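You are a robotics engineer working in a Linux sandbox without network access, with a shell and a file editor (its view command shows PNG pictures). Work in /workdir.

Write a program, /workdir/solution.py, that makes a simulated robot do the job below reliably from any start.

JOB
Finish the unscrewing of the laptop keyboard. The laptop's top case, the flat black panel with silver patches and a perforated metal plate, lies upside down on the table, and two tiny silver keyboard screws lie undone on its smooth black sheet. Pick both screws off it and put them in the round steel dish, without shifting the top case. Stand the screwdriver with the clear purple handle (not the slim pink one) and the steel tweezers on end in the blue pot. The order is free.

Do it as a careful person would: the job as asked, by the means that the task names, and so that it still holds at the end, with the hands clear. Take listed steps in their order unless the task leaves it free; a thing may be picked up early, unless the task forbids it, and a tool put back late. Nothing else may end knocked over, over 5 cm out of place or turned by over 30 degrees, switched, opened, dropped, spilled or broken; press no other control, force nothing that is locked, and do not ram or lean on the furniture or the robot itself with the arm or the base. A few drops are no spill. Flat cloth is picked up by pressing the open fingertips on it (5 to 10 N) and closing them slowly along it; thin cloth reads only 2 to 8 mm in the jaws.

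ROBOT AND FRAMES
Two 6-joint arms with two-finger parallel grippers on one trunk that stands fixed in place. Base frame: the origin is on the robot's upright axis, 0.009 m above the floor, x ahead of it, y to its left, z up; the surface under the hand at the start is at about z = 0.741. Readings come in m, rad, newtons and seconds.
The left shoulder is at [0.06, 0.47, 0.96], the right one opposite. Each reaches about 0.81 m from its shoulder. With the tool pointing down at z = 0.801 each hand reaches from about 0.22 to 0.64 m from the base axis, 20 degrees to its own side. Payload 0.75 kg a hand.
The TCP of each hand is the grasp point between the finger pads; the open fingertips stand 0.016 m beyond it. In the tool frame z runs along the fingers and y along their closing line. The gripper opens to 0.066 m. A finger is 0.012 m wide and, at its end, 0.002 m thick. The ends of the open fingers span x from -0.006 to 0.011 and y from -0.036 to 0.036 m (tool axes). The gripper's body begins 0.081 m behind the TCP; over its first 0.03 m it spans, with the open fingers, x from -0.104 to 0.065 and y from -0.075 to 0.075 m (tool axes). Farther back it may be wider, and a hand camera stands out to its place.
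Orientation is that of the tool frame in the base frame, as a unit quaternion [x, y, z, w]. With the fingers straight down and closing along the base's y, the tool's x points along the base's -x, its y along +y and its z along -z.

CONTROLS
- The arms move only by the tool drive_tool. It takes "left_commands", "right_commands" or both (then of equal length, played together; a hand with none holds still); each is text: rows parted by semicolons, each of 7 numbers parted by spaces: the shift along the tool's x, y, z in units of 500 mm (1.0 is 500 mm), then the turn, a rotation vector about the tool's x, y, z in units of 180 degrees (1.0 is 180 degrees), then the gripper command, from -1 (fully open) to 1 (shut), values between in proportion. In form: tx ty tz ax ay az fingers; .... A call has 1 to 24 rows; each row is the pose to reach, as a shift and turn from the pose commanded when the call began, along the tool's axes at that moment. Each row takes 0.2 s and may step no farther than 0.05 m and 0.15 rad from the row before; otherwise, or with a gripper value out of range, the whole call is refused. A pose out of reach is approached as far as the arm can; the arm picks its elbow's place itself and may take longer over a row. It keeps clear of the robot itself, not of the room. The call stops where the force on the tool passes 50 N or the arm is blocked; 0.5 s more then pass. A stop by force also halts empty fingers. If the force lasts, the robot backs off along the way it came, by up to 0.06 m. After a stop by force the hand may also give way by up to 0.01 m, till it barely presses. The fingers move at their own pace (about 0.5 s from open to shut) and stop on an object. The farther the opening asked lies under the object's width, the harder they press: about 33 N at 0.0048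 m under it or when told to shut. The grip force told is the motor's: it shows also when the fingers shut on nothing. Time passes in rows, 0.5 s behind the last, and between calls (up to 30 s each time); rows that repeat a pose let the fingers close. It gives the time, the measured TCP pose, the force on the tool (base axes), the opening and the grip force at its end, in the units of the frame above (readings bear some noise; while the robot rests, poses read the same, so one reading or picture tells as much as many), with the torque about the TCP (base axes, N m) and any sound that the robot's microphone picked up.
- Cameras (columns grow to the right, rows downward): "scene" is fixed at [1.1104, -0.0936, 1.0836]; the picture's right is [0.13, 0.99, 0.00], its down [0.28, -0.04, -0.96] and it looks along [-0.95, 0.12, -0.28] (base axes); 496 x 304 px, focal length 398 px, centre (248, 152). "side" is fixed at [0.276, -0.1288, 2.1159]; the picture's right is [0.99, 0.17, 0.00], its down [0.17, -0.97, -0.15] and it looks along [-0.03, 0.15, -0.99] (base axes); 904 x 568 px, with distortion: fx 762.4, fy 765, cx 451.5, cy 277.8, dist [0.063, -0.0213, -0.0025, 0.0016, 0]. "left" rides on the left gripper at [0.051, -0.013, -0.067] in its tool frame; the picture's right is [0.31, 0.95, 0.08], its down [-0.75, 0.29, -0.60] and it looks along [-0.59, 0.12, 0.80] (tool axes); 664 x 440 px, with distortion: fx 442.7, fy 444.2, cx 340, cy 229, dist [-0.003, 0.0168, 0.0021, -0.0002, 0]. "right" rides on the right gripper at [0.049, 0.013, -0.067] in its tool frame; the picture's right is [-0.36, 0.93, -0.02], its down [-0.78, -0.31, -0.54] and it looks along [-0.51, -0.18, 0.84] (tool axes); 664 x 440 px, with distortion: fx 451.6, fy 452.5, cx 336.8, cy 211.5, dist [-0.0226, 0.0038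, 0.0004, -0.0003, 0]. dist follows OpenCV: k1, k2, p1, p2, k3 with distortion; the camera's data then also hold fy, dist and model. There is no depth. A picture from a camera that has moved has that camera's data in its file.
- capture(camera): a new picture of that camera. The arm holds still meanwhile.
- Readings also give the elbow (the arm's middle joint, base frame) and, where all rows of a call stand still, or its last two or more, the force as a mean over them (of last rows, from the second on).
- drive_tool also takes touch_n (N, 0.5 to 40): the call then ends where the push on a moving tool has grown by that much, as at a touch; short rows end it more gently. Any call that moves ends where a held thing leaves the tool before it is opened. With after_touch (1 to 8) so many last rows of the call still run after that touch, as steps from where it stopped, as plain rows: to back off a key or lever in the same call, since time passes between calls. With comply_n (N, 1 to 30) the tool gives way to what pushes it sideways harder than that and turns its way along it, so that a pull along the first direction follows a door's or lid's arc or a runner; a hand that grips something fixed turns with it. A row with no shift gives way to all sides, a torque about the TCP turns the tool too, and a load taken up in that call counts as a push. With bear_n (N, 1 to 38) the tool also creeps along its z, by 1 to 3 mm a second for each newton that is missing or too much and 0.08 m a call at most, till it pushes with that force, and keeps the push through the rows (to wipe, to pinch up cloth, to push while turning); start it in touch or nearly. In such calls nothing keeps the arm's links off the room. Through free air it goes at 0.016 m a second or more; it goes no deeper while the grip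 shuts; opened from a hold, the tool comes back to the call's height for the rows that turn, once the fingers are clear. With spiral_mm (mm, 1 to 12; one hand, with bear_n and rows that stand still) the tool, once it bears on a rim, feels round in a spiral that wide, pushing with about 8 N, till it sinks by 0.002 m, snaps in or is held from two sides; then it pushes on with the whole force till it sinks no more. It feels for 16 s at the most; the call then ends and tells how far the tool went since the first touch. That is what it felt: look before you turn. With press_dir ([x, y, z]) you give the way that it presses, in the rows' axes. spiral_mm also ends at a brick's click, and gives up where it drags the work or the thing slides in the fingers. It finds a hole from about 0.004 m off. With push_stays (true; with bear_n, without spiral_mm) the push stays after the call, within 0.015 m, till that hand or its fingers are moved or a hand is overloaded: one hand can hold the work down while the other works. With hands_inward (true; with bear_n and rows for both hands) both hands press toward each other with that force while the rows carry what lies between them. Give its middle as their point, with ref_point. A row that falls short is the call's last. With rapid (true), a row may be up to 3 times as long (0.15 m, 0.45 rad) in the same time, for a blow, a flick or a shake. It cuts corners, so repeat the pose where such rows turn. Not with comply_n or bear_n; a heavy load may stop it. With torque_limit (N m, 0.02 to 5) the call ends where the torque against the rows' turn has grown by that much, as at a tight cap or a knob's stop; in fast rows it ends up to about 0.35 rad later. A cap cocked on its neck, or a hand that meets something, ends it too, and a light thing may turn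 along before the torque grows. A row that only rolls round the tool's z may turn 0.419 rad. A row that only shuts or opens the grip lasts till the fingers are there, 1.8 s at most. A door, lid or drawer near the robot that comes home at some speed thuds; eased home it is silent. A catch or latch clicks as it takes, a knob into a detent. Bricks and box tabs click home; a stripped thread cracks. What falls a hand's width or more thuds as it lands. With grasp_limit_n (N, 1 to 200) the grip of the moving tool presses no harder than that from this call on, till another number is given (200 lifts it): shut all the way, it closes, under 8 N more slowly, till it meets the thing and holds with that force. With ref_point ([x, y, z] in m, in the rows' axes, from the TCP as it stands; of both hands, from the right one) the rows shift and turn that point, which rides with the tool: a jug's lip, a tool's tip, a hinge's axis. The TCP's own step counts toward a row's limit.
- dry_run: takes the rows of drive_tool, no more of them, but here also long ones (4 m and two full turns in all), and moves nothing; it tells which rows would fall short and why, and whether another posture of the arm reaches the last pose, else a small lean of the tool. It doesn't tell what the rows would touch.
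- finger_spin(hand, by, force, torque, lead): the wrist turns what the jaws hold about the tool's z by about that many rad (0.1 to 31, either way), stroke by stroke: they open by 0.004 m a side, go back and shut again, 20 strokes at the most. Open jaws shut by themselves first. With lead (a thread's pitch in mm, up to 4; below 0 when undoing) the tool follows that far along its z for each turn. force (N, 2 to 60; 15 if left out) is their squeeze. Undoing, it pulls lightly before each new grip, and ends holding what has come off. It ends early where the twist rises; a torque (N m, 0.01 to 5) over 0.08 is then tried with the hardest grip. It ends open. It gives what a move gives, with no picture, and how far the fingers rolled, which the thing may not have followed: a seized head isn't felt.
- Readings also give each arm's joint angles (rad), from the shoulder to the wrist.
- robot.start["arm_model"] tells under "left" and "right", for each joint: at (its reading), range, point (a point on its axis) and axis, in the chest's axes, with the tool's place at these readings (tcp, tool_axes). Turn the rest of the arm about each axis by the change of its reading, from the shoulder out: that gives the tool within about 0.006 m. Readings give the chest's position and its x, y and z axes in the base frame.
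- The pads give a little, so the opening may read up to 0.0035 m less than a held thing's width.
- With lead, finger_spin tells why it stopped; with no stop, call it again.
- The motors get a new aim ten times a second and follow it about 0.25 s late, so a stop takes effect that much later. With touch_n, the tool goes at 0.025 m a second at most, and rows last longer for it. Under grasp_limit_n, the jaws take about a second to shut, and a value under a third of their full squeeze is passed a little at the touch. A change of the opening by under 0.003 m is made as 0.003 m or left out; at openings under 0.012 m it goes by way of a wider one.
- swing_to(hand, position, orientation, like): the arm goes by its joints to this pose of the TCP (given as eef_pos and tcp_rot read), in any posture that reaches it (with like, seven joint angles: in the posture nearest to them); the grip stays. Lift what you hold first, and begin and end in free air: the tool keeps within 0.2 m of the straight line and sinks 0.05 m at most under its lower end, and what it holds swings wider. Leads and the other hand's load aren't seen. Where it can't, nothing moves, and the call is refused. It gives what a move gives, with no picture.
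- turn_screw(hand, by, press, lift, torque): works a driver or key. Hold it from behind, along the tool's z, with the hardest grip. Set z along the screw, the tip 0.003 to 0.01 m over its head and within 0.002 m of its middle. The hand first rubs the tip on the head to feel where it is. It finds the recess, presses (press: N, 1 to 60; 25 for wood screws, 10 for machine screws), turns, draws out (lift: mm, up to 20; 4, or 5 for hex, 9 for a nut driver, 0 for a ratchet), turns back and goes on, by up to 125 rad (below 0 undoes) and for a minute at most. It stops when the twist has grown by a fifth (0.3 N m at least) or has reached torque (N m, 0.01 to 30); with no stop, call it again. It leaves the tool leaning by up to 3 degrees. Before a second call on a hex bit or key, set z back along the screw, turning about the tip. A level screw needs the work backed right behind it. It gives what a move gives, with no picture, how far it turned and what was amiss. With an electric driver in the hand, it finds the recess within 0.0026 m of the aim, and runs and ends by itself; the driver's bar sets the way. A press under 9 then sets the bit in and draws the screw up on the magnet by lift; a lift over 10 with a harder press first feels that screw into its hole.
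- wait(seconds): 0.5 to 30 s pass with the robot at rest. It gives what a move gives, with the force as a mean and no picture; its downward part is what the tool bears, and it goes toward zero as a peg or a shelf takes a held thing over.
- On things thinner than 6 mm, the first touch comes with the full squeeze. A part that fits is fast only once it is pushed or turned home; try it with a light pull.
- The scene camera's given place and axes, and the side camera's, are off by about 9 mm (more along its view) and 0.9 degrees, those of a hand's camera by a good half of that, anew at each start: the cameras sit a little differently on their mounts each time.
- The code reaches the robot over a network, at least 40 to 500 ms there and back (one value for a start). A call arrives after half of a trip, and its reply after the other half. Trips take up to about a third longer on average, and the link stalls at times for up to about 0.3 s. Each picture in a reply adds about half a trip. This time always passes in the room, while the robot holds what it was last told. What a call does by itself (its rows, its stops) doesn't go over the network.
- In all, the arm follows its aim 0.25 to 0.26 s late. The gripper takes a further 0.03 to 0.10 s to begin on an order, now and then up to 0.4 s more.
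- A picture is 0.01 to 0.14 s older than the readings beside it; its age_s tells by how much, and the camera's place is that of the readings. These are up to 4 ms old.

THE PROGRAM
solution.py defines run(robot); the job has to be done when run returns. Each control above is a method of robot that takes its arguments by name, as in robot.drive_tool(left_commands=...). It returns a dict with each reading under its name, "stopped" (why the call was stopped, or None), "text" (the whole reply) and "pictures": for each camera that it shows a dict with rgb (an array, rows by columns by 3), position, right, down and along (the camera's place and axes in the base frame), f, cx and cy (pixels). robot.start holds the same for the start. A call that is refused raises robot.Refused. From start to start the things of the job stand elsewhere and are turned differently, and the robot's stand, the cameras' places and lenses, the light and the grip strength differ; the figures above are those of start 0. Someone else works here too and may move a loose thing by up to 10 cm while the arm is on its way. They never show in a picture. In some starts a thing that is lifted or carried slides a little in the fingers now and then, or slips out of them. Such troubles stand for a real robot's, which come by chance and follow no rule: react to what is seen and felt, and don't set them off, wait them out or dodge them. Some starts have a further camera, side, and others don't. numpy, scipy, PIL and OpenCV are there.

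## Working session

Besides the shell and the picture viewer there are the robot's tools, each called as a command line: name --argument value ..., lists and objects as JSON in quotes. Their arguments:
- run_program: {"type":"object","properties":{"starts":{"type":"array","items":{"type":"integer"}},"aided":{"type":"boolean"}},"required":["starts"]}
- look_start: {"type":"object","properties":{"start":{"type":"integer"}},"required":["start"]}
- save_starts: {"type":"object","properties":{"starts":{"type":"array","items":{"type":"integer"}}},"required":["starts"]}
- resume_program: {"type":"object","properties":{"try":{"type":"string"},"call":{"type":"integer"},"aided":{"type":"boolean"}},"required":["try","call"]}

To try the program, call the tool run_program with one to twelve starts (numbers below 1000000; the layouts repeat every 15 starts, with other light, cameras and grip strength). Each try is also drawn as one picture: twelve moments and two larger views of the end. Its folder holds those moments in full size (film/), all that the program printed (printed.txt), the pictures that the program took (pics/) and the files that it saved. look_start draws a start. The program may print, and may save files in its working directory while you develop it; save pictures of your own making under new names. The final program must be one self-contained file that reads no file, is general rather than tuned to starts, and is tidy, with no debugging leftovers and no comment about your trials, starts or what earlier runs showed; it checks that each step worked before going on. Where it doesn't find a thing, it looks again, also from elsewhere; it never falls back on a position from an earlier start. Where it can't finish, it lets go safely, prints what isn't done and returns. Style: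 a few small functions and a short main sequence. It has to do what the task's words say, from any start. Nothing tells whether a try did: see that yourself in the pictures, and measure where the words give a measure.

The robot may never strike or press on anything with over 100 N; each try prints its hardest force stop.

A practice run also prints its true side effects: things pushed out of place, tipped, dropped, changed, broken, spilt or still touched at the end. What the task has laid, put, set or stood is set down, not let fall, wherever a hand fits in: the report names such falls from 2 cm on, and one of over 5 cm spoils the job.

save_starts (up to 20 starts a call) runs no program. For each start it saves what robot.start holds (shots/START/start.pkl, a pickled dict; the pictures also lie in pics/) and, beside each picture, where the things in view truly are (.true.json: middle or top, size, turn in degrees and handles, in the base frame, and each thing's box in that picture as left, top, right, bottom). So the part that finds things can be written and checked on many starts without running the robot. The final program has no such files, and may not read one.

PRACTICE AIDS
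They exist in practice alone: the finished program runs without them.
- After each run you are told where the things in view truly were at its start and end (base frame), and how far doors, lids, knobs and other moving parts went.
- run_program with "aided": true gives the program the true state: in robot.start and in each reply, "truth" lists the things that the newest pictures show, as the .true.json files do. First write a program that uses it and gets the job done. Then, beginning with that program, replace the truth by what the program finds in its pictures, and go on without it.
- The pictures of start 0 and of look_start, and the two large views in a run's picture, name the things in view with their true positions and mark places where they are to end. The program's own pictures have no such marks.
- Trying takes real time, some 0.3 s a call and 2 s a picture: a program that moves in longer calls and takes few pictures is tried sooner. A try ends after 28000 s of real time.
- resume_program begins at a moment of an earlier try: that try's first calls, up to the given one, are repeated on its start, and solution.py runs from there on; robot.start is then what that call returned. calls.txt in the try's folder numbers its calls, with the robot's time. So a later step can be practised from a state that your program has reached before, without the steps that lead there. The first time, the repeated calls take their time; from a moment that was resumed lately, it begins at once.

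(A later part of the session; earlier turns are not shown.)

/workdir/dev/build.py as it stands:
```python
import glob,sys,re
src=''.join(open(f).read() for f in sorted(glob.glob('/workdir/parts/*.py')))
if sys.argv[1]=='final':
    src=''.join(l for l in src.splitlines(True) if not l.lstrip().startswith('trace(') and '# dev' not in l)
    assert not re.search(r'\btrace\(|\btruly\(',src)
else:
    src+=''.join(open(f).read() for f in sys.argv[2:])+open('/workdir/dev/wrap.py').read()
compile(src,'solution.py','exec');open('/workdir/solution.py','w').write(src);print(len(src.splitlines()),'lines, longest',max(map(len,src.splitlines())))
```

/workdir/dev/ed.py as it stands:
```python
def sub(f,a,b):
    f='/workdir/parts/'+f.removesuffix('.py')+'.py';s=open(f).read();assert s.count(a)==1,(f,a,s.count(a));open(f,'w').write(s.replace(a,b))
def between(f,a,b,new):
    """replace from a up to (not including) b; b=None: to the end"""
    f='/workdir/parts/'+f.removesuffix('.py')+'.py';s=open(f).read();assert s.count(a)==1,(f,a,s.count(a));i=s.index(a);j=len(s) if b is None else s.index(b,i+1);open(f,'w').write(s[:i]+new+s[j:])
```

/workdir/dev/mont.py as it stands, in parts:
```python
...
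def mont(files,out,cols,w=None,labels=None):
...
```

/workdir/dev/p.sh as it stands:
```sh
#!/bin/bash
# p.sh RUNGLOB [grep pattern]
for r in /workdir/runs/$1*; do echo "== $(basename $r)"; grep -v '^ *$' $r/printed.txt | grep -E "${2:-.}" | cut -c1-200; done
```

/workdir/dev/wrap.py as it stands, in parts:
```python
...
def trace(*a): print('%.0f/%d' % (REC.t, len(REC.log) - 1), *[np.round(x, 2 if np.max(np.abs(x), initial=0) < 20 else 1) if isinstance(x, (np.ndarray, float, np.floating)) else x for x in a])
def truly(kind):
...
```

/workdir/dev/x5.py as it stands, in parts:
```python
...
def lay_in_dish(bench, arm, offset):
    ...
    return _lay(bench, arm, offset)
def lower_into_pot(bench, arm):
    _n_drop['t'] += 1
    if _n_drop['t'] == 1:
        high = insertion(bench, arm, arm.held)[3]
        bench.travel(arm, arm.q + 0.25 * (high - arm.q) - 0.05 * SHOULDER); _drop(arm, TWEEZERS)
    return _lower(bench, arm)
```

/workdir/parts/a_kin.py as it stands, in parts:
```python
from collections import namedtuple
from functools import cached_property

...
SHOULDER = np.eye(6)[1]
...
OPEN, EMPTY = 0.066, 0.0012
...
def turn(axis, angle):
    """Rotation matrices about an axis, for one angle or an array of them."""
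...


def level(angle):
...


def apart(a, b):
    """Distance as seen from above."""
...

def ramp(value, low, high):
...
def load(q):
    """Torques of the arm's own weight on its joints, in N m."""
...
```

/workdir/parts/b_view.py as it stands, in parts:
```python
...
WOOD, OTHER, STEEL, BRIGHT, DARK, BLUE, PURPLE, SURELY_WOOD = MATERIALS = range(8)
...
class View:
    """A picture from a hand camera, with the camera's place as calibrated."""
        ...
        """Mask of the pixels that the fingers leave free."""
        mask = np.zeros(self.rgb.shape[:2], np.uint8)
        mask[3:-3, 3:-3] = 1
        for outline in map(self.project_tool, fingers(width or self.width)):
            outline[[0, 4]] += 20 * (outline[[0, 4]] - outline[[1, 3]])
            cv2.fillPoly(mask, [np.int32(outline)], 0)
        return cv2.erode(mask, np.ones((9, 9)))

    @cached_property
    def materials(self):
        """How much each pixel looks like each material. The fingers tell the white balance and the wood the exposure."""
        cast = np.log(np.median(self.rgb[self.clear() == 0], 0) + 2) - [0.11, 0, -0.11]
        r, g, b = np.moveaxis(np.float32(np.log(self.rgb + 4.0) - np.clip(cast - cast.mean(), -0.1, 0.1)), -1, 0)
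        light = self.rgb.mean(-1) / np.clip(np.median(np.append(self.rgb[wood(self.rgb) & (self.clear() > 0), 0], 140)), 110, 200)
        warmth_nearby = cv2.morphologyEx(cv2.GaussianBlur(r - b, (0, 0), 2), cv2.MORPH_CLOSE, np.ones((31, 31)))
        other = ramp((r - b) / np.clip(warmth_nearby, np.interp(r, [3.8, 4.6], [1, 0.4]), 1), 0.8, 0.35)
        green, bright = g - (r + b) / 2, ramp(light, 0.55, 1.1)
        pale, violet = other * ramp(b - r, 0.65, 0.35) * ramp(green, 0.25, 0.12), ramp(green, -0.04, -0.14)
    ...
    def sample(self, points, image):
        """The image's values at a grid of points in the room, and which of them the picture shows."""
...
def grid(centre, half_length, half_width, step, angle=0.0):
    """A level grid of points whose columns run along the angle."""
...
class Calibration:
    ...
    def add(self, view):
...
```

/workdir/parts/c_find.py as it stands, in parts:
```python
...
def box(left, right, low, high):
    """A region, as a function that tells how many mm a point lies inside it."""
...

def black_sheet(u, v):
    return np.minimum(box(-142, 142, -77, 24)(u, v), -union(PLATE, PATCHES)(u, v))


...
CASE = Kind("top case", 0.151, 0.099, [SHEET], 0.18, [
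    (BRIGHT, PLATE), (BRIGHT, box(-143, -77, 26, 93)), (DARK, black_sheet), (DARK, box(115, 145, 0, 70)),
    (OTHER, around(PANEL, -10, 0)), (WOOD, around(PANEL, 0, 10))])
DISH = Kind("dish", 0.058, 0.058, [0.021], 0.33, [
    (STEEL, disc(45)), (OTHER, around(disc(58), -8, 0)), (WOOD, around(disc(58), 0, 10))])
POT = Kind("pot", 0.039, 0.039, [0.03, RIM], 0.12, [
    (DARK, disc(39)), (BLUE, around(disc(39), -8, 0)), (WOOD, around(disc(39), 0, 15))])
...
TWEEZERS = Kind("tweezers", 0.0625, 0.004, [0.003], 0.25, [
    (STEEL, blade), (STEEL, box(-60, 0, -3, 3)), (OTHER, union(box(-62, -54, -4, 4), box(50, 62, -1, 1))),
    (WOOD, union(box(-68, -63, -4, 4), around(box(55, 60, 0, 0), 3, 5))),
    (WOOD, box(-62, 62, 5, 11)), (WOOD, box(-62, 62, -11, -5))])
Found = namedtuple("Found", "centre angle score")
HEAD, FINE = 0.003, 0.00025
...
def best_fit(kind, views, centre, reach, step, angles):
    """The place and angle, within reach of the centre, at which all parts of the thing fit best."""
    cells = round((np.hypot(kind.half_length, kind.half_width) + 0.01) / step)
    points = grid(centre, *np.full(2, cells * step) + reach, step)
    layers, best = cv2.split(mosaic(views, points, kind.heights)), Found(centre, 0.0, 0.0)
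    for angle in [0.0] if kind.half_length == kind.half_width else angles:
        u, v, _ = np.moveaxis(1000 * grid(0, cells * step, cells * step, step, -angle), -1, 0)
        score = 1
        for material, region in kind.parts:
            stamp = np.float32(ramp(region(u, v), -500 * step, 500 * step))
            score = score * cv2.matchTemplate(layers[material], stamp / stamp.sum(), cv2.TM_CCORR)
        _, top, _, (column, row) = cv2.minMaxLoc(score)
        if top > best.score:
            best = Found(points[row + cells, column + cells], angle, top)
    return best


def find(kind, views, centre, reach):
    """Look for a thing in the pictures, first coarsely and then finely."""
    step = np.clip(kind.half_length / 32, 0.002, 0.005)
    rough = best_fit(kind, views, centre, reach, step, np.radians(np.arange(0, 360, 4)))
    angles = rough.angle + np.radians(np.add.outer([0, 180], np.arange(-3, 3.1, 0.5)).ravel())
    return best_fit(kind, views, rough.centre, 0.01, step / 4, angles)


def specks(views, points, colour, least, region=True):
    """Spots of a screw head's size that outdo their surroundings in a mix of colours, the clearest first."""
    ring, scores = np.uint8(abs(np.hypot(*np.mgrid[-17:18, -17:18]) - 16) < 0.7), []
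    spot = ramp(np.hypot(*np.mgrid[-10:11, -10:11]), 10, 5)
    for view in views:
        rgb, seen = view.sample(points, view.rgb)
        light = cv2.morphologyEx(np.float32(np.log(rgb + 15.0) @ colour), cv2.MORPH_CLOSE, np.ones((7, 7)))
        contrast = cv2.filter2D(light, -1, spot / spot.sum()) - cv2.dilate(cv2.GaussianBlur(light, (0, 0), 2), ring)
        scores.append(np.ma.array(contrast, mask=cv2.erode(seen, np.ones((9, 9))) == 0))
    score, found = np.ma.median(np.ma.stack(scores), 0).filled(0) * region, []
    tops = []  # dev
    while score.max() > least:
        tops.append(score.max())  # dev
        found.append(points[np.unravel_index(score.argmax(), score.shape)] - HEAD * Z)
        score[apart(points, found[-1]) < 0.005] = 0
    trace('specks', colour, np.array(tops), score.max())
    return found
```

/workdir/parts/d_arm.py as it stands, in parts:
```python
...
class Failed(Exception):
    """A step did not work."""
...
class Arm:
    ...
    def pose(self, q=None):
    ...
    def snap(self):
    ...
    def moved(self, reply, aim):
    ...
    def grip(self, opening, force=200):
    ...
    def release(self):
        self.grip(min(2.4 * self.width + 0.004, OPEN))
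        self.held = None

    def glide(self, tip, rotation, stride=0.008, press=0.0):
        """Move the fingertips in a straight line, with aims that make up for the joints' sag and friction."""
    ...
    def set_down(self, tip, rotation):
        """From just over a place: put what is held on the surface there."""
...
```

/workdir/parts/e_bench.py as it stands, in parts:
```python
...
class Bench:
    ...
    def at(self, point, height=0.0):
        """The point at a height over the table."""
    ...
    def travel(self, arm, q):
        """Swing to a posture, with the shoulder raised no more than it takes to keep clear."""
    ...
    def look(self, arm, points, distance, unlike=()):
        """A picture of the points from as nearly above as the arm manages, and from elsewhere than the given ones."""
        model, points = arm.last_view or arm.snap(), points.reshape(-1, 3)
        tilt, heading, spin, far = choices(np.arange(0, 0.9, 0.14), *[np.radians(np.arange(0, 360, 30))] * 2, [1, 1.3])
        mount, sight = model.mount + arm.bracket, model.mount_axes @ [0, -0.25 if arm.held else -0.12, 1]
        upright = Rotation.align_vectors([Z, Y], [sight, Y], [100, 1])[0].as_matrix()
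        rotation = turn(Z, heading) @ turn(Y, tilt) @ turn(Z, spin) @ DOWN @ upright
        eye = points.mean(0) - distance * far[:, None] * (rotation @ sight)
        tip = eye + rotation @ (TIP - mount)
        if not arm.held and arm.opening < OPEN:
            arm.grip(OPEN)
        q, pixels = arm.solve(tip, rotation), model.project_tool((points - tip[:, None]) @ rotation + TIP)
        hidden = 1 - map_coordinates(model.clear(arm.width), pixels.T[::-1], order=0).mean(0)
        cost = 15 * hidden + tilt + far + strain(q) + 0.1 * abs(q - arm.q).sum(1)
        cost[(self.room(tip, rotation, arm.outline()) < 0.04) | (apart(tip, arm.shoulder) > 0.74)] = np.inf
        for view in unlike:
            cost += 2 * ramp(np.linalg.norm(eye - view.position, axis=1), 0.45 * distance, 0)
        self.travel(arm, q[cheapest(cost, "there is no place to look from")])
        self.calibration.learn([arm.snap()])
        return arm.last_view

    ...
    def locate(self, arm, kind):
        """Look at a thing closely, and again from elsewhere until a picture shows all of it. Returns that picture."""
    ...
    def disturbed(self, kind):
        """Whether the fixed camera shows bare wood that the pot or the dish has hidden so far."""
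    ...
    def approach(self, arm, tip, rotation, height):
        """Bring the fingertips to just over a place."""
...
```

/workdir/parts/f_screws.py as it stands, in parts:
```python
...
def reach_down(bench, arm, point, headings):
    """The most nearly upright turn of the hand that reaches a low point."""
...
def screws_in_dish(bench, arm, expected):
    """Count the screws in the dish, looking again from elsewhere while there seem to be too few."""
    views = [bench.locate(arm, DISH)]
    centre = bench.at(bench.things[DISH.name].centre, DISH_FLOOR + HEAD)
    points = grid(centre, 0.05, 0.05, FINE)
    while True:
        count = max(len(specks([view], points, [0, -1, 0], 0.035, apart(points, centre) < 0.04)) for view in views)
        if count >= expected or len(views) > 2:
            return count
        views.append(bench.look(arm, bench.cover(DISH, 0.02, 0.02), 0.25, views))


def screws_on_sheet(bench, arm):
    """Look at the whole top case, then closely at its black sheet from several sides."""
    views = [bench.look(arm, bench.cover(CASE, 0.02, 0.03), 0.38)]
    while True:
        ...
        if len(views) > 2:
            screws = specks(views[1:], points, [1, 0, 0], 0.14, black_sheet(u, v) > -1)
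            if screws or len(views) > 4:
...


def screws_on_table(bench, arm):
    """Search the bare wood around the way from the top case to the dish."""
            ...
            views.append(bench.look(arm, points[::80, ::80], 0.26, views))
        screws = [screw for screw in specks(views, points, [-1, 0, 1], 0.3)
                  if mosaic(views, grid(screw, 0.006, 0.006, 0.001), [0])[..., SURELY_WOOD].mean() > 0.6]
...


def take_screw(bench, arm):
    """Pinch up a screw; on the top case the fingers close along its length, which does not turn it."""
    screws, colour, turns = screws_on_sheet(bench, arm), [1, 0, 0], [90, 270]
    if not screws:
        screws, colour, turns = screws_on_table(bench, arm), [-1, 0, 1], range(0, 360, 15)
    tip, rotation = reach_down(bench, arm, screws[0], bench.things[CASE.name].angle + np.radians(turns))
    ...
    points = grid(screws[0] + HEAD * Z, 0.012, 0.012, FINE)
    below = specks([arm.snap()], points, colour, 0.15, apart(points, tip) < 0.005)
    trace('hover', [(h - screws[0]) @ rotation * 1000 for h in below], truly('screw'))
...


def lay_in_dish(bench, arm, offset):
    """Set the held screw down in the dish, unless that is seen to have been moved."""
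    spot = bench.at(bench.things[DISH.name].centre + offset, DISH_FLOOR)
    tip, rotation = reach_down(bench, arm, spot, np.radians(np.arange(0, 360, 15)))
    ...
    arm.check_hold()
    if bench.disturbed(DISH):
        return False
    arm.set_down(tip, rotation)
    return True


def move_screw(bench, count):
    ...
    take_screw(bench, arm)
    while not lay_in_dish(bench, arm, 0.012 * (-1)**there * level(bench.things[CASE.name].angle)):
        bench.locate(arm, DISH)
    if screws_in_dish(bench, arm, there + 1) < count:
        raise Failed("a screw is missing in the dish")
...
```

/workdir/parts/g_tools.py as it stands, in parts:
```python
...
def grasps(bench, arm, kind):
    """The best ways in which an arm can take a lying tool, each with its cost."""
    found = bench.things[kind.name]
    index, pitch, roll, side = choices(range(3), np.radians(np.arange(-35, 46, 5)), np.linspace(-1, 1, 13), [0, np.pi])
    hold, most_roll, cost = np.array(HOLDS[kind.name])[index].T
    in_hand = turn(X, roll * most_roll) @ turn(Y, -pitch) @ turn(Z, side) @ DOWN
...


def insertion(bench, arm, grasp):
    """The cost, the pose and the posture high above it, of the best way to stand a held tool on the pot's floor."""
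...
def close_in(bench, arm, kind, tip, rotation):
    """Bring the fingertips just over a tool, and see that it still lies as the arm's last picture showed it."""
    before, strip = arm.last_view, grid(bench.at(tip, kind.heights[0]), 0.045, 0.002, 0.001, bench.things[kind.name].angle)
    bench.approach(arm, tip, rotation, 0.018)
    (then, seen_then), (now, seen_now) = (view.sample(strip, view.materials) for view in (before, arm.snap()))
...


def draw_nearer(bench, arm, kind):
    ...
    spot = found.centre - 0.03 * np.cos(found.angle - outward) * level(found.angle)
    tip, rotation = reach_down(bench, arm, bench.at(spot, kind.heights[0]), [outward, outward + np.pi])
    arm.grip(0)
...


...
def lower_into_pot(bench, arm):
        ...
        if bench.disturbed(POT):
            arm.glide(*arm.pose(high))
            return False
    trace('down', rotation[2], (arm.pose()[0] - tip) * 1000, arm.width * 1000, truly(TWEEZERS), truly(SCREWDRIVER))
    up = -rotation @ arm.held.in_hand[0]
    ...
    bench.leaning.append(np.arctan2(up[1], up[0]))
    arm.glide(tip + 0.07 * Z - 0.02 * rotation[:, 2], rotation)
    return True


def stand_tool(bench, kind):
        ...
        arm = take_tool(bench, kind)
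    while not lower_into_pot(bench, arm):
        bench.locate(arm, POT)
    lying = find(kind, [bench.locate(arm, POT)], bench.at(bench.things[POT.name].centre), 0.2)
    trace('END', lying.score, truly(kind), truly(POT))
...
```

```bash
cd /workdir && cp -r parts parts_ctx5 && cd dev && python3 - <<'EOF'
from ed import *
between('c_find','def specks(',None,'''def specks(views, points, least, region=True, strictness=2):
    """Spots of a screw head's size that stand out from a calm surrounding, the clearest first."""
    radius, scores = np.hypot(*np.mgrid[-19:20, -19:20]), []
    for view in views:
        rgb, seen = view.sample(points, view.rgb)
        light = cv2.GaussianBlur(np.log(rgb + np.float32(15)), (0, 0), 1)
        light -= cv2.blur(light, (61, 61))
        (spot, spot_square), (ring, ring_square) = ([cv2.filter2D(light**power, -1, shape / shape.sum()) for power in (1, 2)]
                                                    for shape in (ramp(radius, 10, 5), abs(radius - 18) < 0.7))
        contrast, unrest = (np.sqrt(abs(x).mean(-1)) for x in (spot_square - 2 * spot * ring + ring**2, ring_square - ring**2))
        scores.append(np.ma.array(contrast - strictness * unrest, mask=cv2.erode(seen, np.ones((9, 9))) == 0))
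    score, found = np.ma.median(np.ma.stack(scores), 0).filled(0) * region, []
    tops = []  # dev
    while score.max() > least:
        tops.append(score.max())  # dev
        found.append(points[np.unravel_index(score.argmax(), score.shape)] - HEAD * Z)
        score[apart(points, found[-1]) < 0.005] = 0
    trace('specks', least, np.array(tops), score.max())
    return found
''')
sub('f_screws','specks([view], points, [0, -1, 0], 0.035, apart(points, centre) < 0.04)','specks([view], points, 0.055, apart(points, centre) < 0.036)')
sub('f_screws','specks(views[1:], points, [1, 0, 0], 0.14, black_sheet(u, v) > -1)','specks(views[1:], points, 0.1, black_sheet(u, v) > 3)')
sub('f_screws','specks(views, points, [-1, 0, 1], 0.3)','specks(views, points, 0.15, strictness=4)')
sub('f_screws','screws, colour, turns = screws_on_sheet(bench, arm), [1, 0, 0], [90, 270]','screws, turns = screws_on_sheet(bench, arm), [90, 270]')
sub('f_screws','screws, colour, turns = screws_on_table(bench, arm), [-1, 0, 1], range(0, 360, 15)','screws, turns = screws_on_table(bench, arm), range(0, 360, 15)')
sub('f_screws','points, colour, 0.15, apart','points, 0.08, apart')
sub('f_screws','''    """Set the held screw down in the dish, unless that is seen to have been moved."""
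''','')
sub('f_screws','''    if bench.disturbed(DISH):
        return False
    arm.set_down(tip, rotation)
    return True
''','''    if bench.disturbed(DISH):
        raise Failed("the dish seems to have been moved")
    arm.set_down(tip, rotation)
''')
sub('f_screws','''    while not lay_in_dish(bench, arm, 0.012 * (-1)**there * level(bench.things[CASE.name].angle)):
        bench.locate(arm, DISH)
''','''    lay_in_dish(bench, arm, 0.012 * (-1)**there * level(bench.things[CASE.name].angle))
''')
sub('g_tools','''            arm.glide(*arm.pose(high))
            return False
''','''            arm.glide(*arm.pose(high))
            raise Failed("the pot seems to have been moved")
''')
sub('g_tools','''rotation[:, 2], rotation)
    return True
''','''rotation[:, 2], rotation)
''')
sub('g_tools','''    while not lower_into_pot(bench, arm):
        bench.locate(arm, POT)
''','''    lower_into_pot(bench, arm)
''')
sub('e_bench','[0, -0.25 if arm.held else -0.12, 1]','[0, -0.12, 1]')
sub('a_kin','from functools import cached_property','from functools import lru_cache')
sub('b_view','    @cached_property\n','    @property\n    @lru_cache(48)\n')
EOF
cd /workdir; dev/p.sh 024 'DROPPED|tweezers|shifted|width|END' | grep -v -E 'END <|width 3' | cut -c1-170
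```

```text
== 024_start60
217/131 DROPPED [ 289.9 -103.1  787.1] <273 -180 748.0 t0>
578/305 locate tweezers [ 520.6 -176.1  740.6] 356.5 0.72 <521 -175 742 y-3.0 t0 z[0.741, 0.742]>
599/312 shifted 0.01 0.91 <521 -175 742 y-3.0 t0 z[0.741, 0.742]>
622/327 width 7.8
635/335 DROPPED [514.4 -78.5 857.8] <584 -62 746 y-30.0 t177 z[0.742, 0.75]>
tweezers into the pot: dropped on purpose
656/343 locate tweezers [583.6 -63.6 740.5] 330.0 0.1 <584 -62 746 y-30.0 t177 z[0.742, 0.75]>
662/346 locate tweezers [603.1 -75.1 740.5] 330.0 0.38 <584 -62 746 y-30.0 t177 z[0.742, 0.75]>
671/349 locate tweezers [584.1 -64.1 740.5] 329.5 0.85 <584 -62 746 y-30.0 t177 z[0.742, 0.75]>
688/355 shifted 0.02 0.84 <584 -62 746 y-30.0 t177 z[0.742, 0.75]>
730/378 locate tweezers [ 537.2 -101.3  740.5] 322.5 0.79 <538 -99 746 y-37.0 t177 z[0.742, 0.75]>
750/387 shifted 0.0 0.84 <538 -99 746 y-37.0 t177 z[0.742, 0.75]>
773/402 width 7.8
847/420 END 0.05 <495 119 804 y-129.0 t113 z[0.747, 0.862]> <480 105 784 y-110.0 t0 z[0.741, 0.826]>
898/441 shifted 0.12 0.91 <244 242 746 y-50.0 t2 z[0.737, 0.755]>
931/463 width 9.9
990/485 END 0.04 <487 100 798 y120.0 t126 z[0.74, 0.857]> <480 105 784 y-110.0 t0 z[0.741, 0.826]>
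== 024_start61
213/150 DROPPED [ 296.7 -140.   793.2] <289 -94 754.0 t0> <301 -131 754.0 t61>
453/305 locate tweezers [ 622.3 -156.3  745.8] 14.0 0.75 <617 -159 748 y14.0 t0 z[0.747, 0.748]>
472/312 shifted 0.05 1.0 <617 -159 748 y14.0 t0 z[0.747, 0.748]>
522/326 width 7.8
533/334 DROPPED [578.6 -88.8 848.9] <624 -100 751 y-19.0 t90 z[0.747, 0.756]>
tweezers into the pot: dropped on purpose
549/342 locate tweezers [628.8 -94.8 745.9] 340.5 0.19 <624 -100 751 y-19.0 t90 z[0.747, 0.756]>
556/345 locate tweezers [629.8 -89.8 745.8] 344.0 0.33 <624 -100 751 y-19.0 t90 z[0.747, 0.756]>
572/352 shifted 0.65 0.91 <624 -100 751 y-19.0 t90 z[0.747, 0.756]>
tweezers into the pot: the tool has been moved
586/360 locate tweezers [629.3 -96.3 745.7] 340.5 0.15 <624 -100 751 y-19.0 t90 z[0.747, 0.756]>
592/363 locate tweezers [630.3 -91.3 745.7] 344.5 0.29 <624 -100 751 y-19.0 t90 z[0.747, 0.756]>
610/372 shifted 0.48 1.0 <624 -100 751 y-19.0 t90 z[0.747, 0.756]>
tweezers into the pot: the tool has been moved
624/380 locate tweezers [629.3 -96.3 745.6] 340.5 0.15 <624 -100 751 y-19.0 t90 z[0.747, 0.756]>
629/383 locate tweezers [630.3 -91.8 745.5] 344.5 0.26 <624 -100 751 y-19.0 t90 z[0.747, 0.756]>
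645/390 shifted 0.72 0.93 <624 -100 751 y-19.0 t90 z[0.747, 0.756]>
tweezers into the pot: the tool has been moved
662/399 locate tweezers [630.3 -96.3 745.3] 340.5 0.15 <624 -100 751 y-19.0 t90 z[0.747, 0.756]>
668/402 locate tweezers [630.8 -95.3 745.4] 340.5 0.22 <624 -100 751 y-19.0 t90 z[0.747, 0.756]>
675/405 locate tweezers [631.3 -96.3 745.2] 340.5 0.17 <624 -100 751 y-19.0 t90 z[0.747, 0.756]>
682/408 locate tweezers [631.3 -91.3 745.1] 345.0 0.2 <624 -100 751 y-19.0 t90 z[0.747, 0.756]>
tweezers into the pot: the tweezers is not where it was seen
726/430 shifted 0.05 0.93 <416 321 752 y-19.0 t2 z[0.743, 0.761]>
749/448 width 9.6
792/468 END 0.05 <468 71 805 y133.0 t103 z[0.746, 0.863]> <465 79 790 y78.0 t0 z[0.747, 0.832]>
tweezers into the pot: the tool is nowhere to be seen
== 024_start62
179/135 DROPPED [ 280.  -161.9  788.9] <280 -129 751.0 t0> <287 -166 750.0 t59>
== 024_start63
153/110 DROPPED [  31.1 -760.   809.1] <26 -752 767.0 t180>
378/267 locate tweezers [  204.1 -1051.1   758.5] 319.5 0.82 <196 -1054 760 y-41.0 t0 z[0.76, 0.761]>
389/273 shifted 0.0 0.77 <196 -1054 760 y-41.0 t0 z[0.76, 0.761]>
406/287 width 7.8
421/296 DROPPED [  249.3 -1048.2   877.1] <289 -1131 779 y-19.0 t163 z[0.761, 0.797]>
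tweezers into the pot: dropped on purpose
444/307 locate tweezers [  214.1 -1096.1   758.4] 158.5 0.07 <289 -1131 779 y-19.0 t163 z[0.761, 0.797]>
450/310 locate tweezers [  249.6 -1110.1   758.5] 158.5 0.26 <289 -1131 779 y-19.0 t163 z[0.761, 0.797]>
469/319 shifted 0.0 0.56 <289 -1131 779 y-19.0 t163 z[0.761, 0.797]>
489/334 width 7.8
== 024_start64
206/150 DROPPED [ 265.4 -115.1  802. ] <264 -80 762.0 t0> <272 -113 762.0 t180>
== 024_start66
131/108 DROPPED [ 251.7 -755.1  805. ] <261 -762 765.0 t180> <193 -768 765.0 t0>
305/252 DROPPED [ 386.2 -666.9  805. ] <409 -670 760.0 t180>
485/345 locate tweezers [ 351.4 -943.1  756.4] 252.0 0.78 <356 -941 759 y-108.0 t0 z[0.758, 0.759]>
500/352 shifted 0.07 0.91 <356 -941 759 y-108.0 t0 z[0.758, 0.759]>
517/368 width 7.7
528/376 DROPPED [ 438.1 -899.5  844.9] <387 -913 763 y-144.0 t177 z[0.759, 0.767]>
tweezers into the pot: dropped on purpose
545/384 locate tweezers [ 381.9 -915.6  756.3] 216.0 0.86 <387 -913 763 y-144.0 t177 z[0.759, 0.767]>
558/390 shifted 0.0 0.85 <387 -913 763 y-144.0 t177 z[0.759, 0.767]>
576/406 width 7.7
617/426 END 0.09 <518 -769 814 y138.0 t108 z[0.762, 0.865]> <511 -768 801 y94.0 t0 z[0.758, 0.843]>
647/442 shifted 0.03 1.0 <726 -580 763 y-21.0 t2 z[0.754, 0.772]>
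664/458 width 9.6
714/479 END 0.04 <506 -760 816 y-29.0 t99 z[0.757, 0.874]> <511 -767 801 y94.0 t0 z[0.758, 0.843]>
== 024_start68
158/126 DROPPED [ 250.5 -187.7  787.9] <251 -154 748.0 t0> <252 -181 748.0 t180>
302/246 DROPPED [270.2 -38.  789.1] <263 10 746.0 t0> <292 -2 746.0 t180>
324/258 locate tweezers [ 478.9 -159.4  740.2] 279.0 0.78 <476 -157 741 y-81.0 t0 z[0.741, 0.742]>
338/264 shifted 0.03 0.81 <476 -157 741 y-81.0 t0 z[0.741, 0.742]>
351/277 width 7.6
362/286 DROPPED [503.7 -39.6 854.1] <533 -83 745 y-83.0 t90 z[0.741, 0.749]>
tweezers into the pot: dropped on purpose
384/295 locate tweezers [ 409.9 -167.9  740.1] 302.5 0.08 <533 -83 745 y-83.0 t90 z[0.741, 0.749]>
389/298 locate tweezers [540.9 -84.9 740. ] 280.0 0.13 <533 -83 745 y-83.0 t90 z[0.741, 0.749]>
395/301 locate tweezers [ 414.4 -132.4  739.8] 78.5 0.1 <533 -83 745 y-83.0 t90 z[0.741, 0.749]>
401/304 locate tweezers [542.9 -83.9 739.7] 279.0 0.18 <533 -83 745 y-83.0 t90 z[0.741, 0.749]>
tweezers into the pot: the tweezers is not where it was seen
437/322 shifted 0.11 1.0 <426 147 746 y-50.0 t2 z[0.737, 0.755]>
454/337 width 9.8
536/358 END 0.08 <449 22 798 y137.0 t61 z[0.739, 0.857]> <442 26 783 y89.0 t0 z[0.741, 0.826]>
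tweezers into the pot: the tool is nowhere to be seen
tweezers into the pot: the tool is nowhere to be seen
Not done: tweezers into the pot
== 024_start69
227/152 DROPPED [ 276.5 -150.4  799.9] <292 -112 761.0 t0> <298 -135 761.0 t59>
458/290 locate tweezers [ 512.  -178.7  752.4] 278.0 0.8 <518 -176 755 y-81.0 t0 z[0.754, 0.756]>
480/297 shifted 0.0 0.74 <518 -176 755 y-81.0 t0 z[0.754, 0.756]>
503/314 width 7.7
547/323 DROPPED [540.7 -19.2 845.5] <571 -57 760 y-78.0 t177 z[0.756, 0.764]>
tweezers into the pot: dropped on purpose
566/331 locate tweezers [ 438.5 -122.7  751.6] 299.0 0.07 <571 -57 760 y-78.0 t177 z[0.756, 0.764]>
573/334 locate tweezers [566.  -62.2 751.6] 282.0 0.67 <571 -57 760 y-78.0 t177 z[0.756, 0.764]>
586/340 shifted 0.0 0.66 <571 -57 760 y-78.0 t177 z[0.756, 0.764]>
605/354 width 7.7
668/390 locate tweezers [280.5 150.8 751.7] 269.5 0.7 <286 152 760 y-90.0 t177 z[0.756, 0.764]>
686/398 shifted 0.02 0.73 <286 152 760 y-90.0 t177 z[0.756, 0.764]>
711/416 width 7.7
752/435 END 0.09 <519 157 820 y143.0 t108 z[0.76, 0.879]> <499 167 797 y120.0 t0 z[0.754, 0.839]>
818/447 shifted 0.04 0.85 <373 166 760 y-145.0 t2 z[0.75, 0.769]>
840/463 width 9.7
899/487 END 0.05 <495 177 812 y-110.0 t92 z[0.754, 0.871]> <499 168 797 y120.0 t0 z[0.754, 0.839]>
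```

```bash
cd /workdir/dev && cat > t34.py <<'EOF'
from ds import *
import json
ims=[];lab=[]
for run,P,yaw,n0,n1 in (('024_start61',[.624,-.100,.749],-19,360,445),('024_start68',[.533,-.083,.743],-83,310,420)):
  P=np.array(P)
  for f in sorted(glob.glob(f'/workdir/runs/{run}/pics/*_[lr]*.json')):
    n=int(os.path.basename(f)[:3])
    if n<n0 or n>n1: continue
    c=json.load(open(f));im=cv2.imread(f[:-4]+'png')
    l=(grid(P,.09,.04,.0005,np.radians(yaw))-c['position'])@np.column_stack([c['right'],c['down'],c['along']]);px=np.float32(l[...,:2]/l[...,2:]*c['f']+[c['cx'],c['cy']])
    m=px[80,180]
    if 0<m[0]<664 and 0<m[1]<440 and l[80,180,2]>0:
        ims.append(cv2.remap(im,px,None,1));lab.append('%s %d %s'%(run[-2:],n,np.round((c['position']-P)@turn(Z,np.radians(yaw))*100)))
mont(ims[:24],'/workdir/v/m.png',4,labels=lab)
EOF
python3 t34.py; cd ..; python3 - <<'EOF'
import glob,json,collections
c=collections.Counter()
for f in glob.glob('/workdir/shots/*/pics/*scene.true.json'):
    d=json.load(open(f)); d=d if isinstance(d,list) else d.get('things',d)
    for t in d:
        if 'tweez' in t['name'] or 'keyboard screw' in t['name']: c[t['name'],t.get('tilt')]+=1
print(c)
EOF
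```

```text
Counter({('steel tweezers', 0): 38, ('tweezer leaf', None): 26, ('keyboard screw', 0): 13})
```

View /workdir/v/m.png

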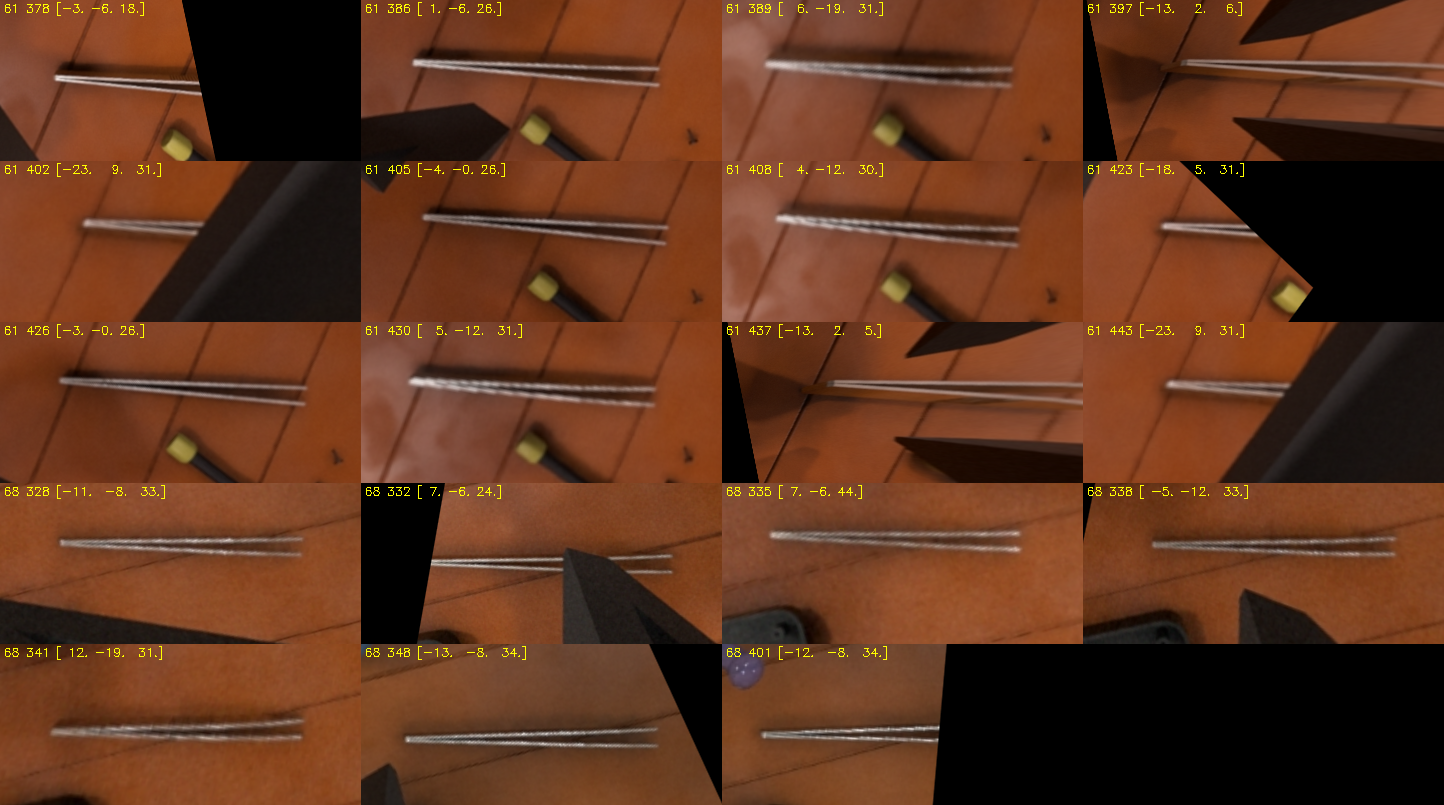

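```bash
cd /workdir/dev && python3 - <<'EOF'
from ed import *
sub('c_find','def black_sheet(','''def leaf(side, start, end):
    """A stretch of one leaf of the tweezers, seen edge on."""
    return lambda u, v: box(start, end, -0.6, 0.6)(u, v - side * (2.3 + 0.029 * u))


def black_sheet(''')
sub('c_find','''Found = namedtuple("Found", "centre angle score")''','''TWEEZERS_ON_EDGE = TWEEZERS._replace(heights=[0.008], parts=[
    (OTHER, leaf(1, 0, 62)), (OTHER, leaf(-1, 0, 62)), (STEEL, box(-62, -35, -1, 1)), (WOOD, box(25, 62, -1, 1)),
    (WOOD, box(-68, -63, -2, 2)), (WOOD, box(-62, 62, 6, 11)), (WOOD, box(-62, 62, -11, -6))])
Found = namedtuple("Found", "centre angle height score")''')
sub('c_find','Found(centre, 0.0, 0.0)','Found(centre, 0.0, 0.0, 0.0)')
sub('c_find','angle, top)','angle, kind.heights[-1], top)')
EOF
cat > t35.py <<'EOF'
from ds import *
import json
def jview(f):
    c=json.load(open(f));v=View.__new__(View);v.rgb=cv2.imread(f[:-4]+'png')[...,::-1].copy();v.focal=np.array([c['f'],c['fy']]);v.middle=np.array([c['cx'],c['cy']]);v.dist=c['dist']
    v.position=np.array(c['position']);v.axes=np.column_stack([c['right'],c['down'],c['along']]);m=np.ones((440,664),np.uint8);m[330:,:60]=0;m[300:,620:]=0;v.clear=lambda w=None:m;return v
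for n in (378,386,389,405,408,426,430):
    v=jview(f'/workdir/runs/024_start61/pics/{n}_right.json')
    print(n,*[(np.round(f.centre[:2]*1000),round(np.degrees(f.angle),1),round(f.score,2)) for k in (TWEEZERS,TWEEZERS_ON_EDGE) for f in [find(k,[v],np.array([.62,-.1,.742]),.2)]])
L,S=seen('024_start68',['find'])
for n,i,a,r in S:
    if a[0] is TWEEZERS:
        print(i,len(a[1]),*[(np.round(f.centre[:2]*1000),round(np.degrees(f.angle),1),round(f.score,2)) for k in (TWEEZERS,TWEEZERS_ON_EDGE) for f in [find(k,*a[1:])]])
EOF
python3 t35.py | sed 's/np.float64//g;s/array//g'
```

```text
378 (([568., -82.]), (167.5), 0.03) (([666.,  25.]), (267.0), 0.02)
386 (([ 633., -107.]), (344.5), 0.14) (([ 620., -105.]), (344.0), 0.92)
389 (([616., -98.]), (345.5), 0.33) (([ 612., -100.]), (343.5), 0.64)
405 (([ 624., -107.]), (348.0), 0.14) (([ 624., -108.]), (345.5), 0.86)
408 (([ 619., -103.]), (347.5), 0.31) (([ 618., -105.]), (345.0), 0.66)
426 (([ 624., -107.]), (347.0), 0.15) (([ 622., -107.]), (344.5), 0.86)
430 (([ 617., -102.]), (346.5), 0.28) (([ 610., -102.]), (344.0), 0.52)
80 24 (([ 479., -159.]), (280.0), 0.44) (([ 475., -140.]), (104.0), 0.07)
258 1 (([ 479., -159.]), (279.0), 0.78) (([ 478., -160.]), (275.0), 0.11)
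295 1 (([ 410., -168.]), (302.5), 0.08) (([ 393., -154.]), (314.0), 0.01)
298 1 (([541., -85.]), (280.0), 0.13) (([539., -85.]), (277.5), 0.78)
301 1 (([ 414., -132.]), (78.5), 0.1) (([539., -83.]), (277.5), 0.69)
304 1 (([543., -84.]), (279.0), 0.18) (([539., -85.]), (277.0), 0.81)
435 24 (([ 878., -314.]), (172.0), 0.1) (([539., -84.]), (277.0), 0.26)
516 24 (([ 876., -314.]), (173.5), 0.11) (([539., -85.]), (277.5), 0.29)
```

```bash
cd /workdir/dev && cat > t36.py <<'EOF'
from ds import *
for d in sorted(glob.glob('/workdir/runs/02[123]*/seen.pkl'))[int(sys.argv[1])::2]:
    run=d.split('/')[-2];L,S=seen(run,['find']);o=[]
    for n,i,a,r in S:
        if a[0] is TWEEZERS:
            f=find(TWEEZERS_ON_EDGE,*a[1:]);o.append('%d:%.2f/%.2f%s'%(i,r[2],f.score,'' if apart(f.centre,r[0])<.03 else '*'))
    print(run,*o,flush=True);del L,S
EOF
(python3 t36.py 0 > o0.txt & python3 t36.py 1 > o1.txt; wait; cat o0.txt o1.txt)
```

```text
021_start70 66:0.25/0.11* 200:0.66/0.13 222:0.54/0.13 279:0.76/0.13 319:0.09/0.02*
021_start81 57:0.54/0.11* 196:0.77/0.17 243:0.09/0.02*
021_start83 76:0.44/0.06 232:0.83/0.12 273:0.08/0.03*
021_start86 66:0.40/0.11* 198:0.77/0.14 239:0.03/0.02*
022_start100 63:0.33/0.08* 214:0.53/0.11 243:0.50/0.11 284:0.11/0.03
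022_start102 92:0.45/0.09* 237:0.82/0.14 274:0.08/0.02
022_start104 82:0.39/0.07* 225:0.36/0.08 244:0.60/0.10 283:0.04/0.04*
022_start106 87:0.36/0.10* 233:0.75/0.10 273:0.10/0.03*
023_start108 61:0.57/0.09* 209:0.83/0.13 251:0.08/0.10*
023_start110 108:0.34/0.09* 254:0.83/0.13 285:0.82/0.12 321:0.09/0.02*
023_start112 88:0.40/0.08 232:0.56/0.11 262:0.68/0.10 301:0.08/0.07*
023_start114 80:0.36/0.07* 221:0.80/0.12 262:0.05/0.01*
021_start80 67:0.43/0.08 242:0.83/0.12 280:0.10/0.03*
021_start82 80:0.40/0.08* 249:0.48/0.10 291:0.08/0.07*
021_start84 86:0.34/0.08* 235:0.77/0.12 267:0.50/0.08 313:0.08/0.01* 316:0.10/0.02* 319:0.09/0.09* 322:0.10/0.02 454:0.10/0.08* 540:0.10/0.10*
021_start87 116:0.51/0.09* 248:0.83/0.11 287:0.07/0.03*
022_start101 66:0.46/0.08* 204:0.80/0.13 244:0.02/0.01*
022_start103 89:0.38/0.08* 224:0.68/0.12 239:0.75/0.12 278:0.05/0.01*
022_start105 55:0.43/0.09* 208:0.78/0.13 248:0.08/0.04*
022_start107 71:0.42/0.08 210:0.85/0.13 250:0.08/0.05*
023_start109 96:0.43/0.07 228:0.66/0.11 245:0.46/0.11 248:0.64/0.11 288:0.01/0.08
023_start111 69:0.44/0.11* 219:0.70/0.15 261:0.10/0.03*
023_start113 86:0.40/0.07 220:0.82/0.12 259:0.08/0.04*
023_start115 63:0.32/0.08* 202:0.54/0.11 231:0.63/0.12 273:0.09/0.04
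```

```bash
cd /workdir/dev && python3 - <<'EOF'
from ed import *
between('c_find','def find(','def specks(','''def find(kind, views, centre, reach):
    """Look for a thing in the pictures, on each face that it may lie on, first coarsely and then finely."""
    step, fits = np.clip(kind.half_length / 32, 0.002, 0.005), []
    for face in [kind, TWEEZERS_ON_EDGE] if kind is TWEEZERS else [kind]:
        rough = best_fit(face, views, centre, reach, step, np.radians(np.arange(0, 360, 4)))
        angles = rough.angle + np.radians(np.add.outer([0, 180], np.arange(-3, 3.1, 0.5)).ravel())
        fits.append(best_fit(face, views, rough.centre, 0.01, step / 4, angles))
    return max(fits, key=lambda fit: fit.score)


''')
sub('g_tools','''    before, strip = arm.last_view, grid(bench.at(tip, kind.heights[0]), 0.045, 0.002, 0.001, bench.things[kind.name].angle)
''','''    found = bench.things[kind.name]
    before, strip = arm.last_view, grid(bench.at(tip, found.height), 0.045, 0.002, 0.001, found.angle)
''')
sub('g_tools','bench.at(spot, kind.heights[0])','bench.at(spot, found.height)')
sub('d_arm','self.grip(min(2.4 * self.width + 0.004, OPEN))','self.grip(min(self.width + (0.016 if self.held and self.held.hanging else 0.009), OPEN))')
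EOF
cat > x6.py <<'EOF'

# ---- experiment: deliberate drops and forced alarms, to exercise the recovery paths
_lay, _lower, _dist, _n_drop = lay_in_dish, lower_into_pot, Bench.disturbed, {'s': 0, 't': 0, 'dish': 0, 'pot': 0}
def _drop(arm, what):
    arm.grip(0.014 + arm.width); arm.grip(0); arm.robot.capture(camera='scene'); arm.snap()
    trace('DROPPED', arm.pose()[0] * 1000, truly(what)); raise Failed('dropped on purpose')
def lay_in_dish(bench, arm, offset):
    _n_drop['s'] += 1
    if _n_drop['s'] == 1: _drop(arm, 'screw')
    if _n_drop['s'] == 4:
        spot = bench.at(0.35 * arm.held.tip + 0.65 * bench.things[DISH.name].centre)
        tip, rotation = reach_down(bench, arm, spot, np.radians(np.arange(0, 360, 15)))
        bench.approach(arm, tip, rotation, 0.05); _drop(arm, 'screw')
    return _lay(bench, arm, offset)
def lower_into_pot(bench, arm):
    _n_drop['t'] += 1
    if _n_drop['t'] == 1:
        high = insertion(bench, arm, arm.held)[3]
        bench.travel(arm, arm.q + 0.25 * (high - arm.q) - 0.05 * SHOULDER); _drop(arm, TWEEZERS)
    return _lower(bench, arm)
def _disturbed(self, kind):
    _n_drop[kind.name] += 1
    return _dist(self, kind) or (kind.name, _n_drop[kind.name]) in (('dish', 1), ('pot', 5))
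Bench.disturbed = _disturbed
EOF
cd .. && python3 dev/build.py dev dev/x6.py
```

```text
1159 lines, longest 232
```

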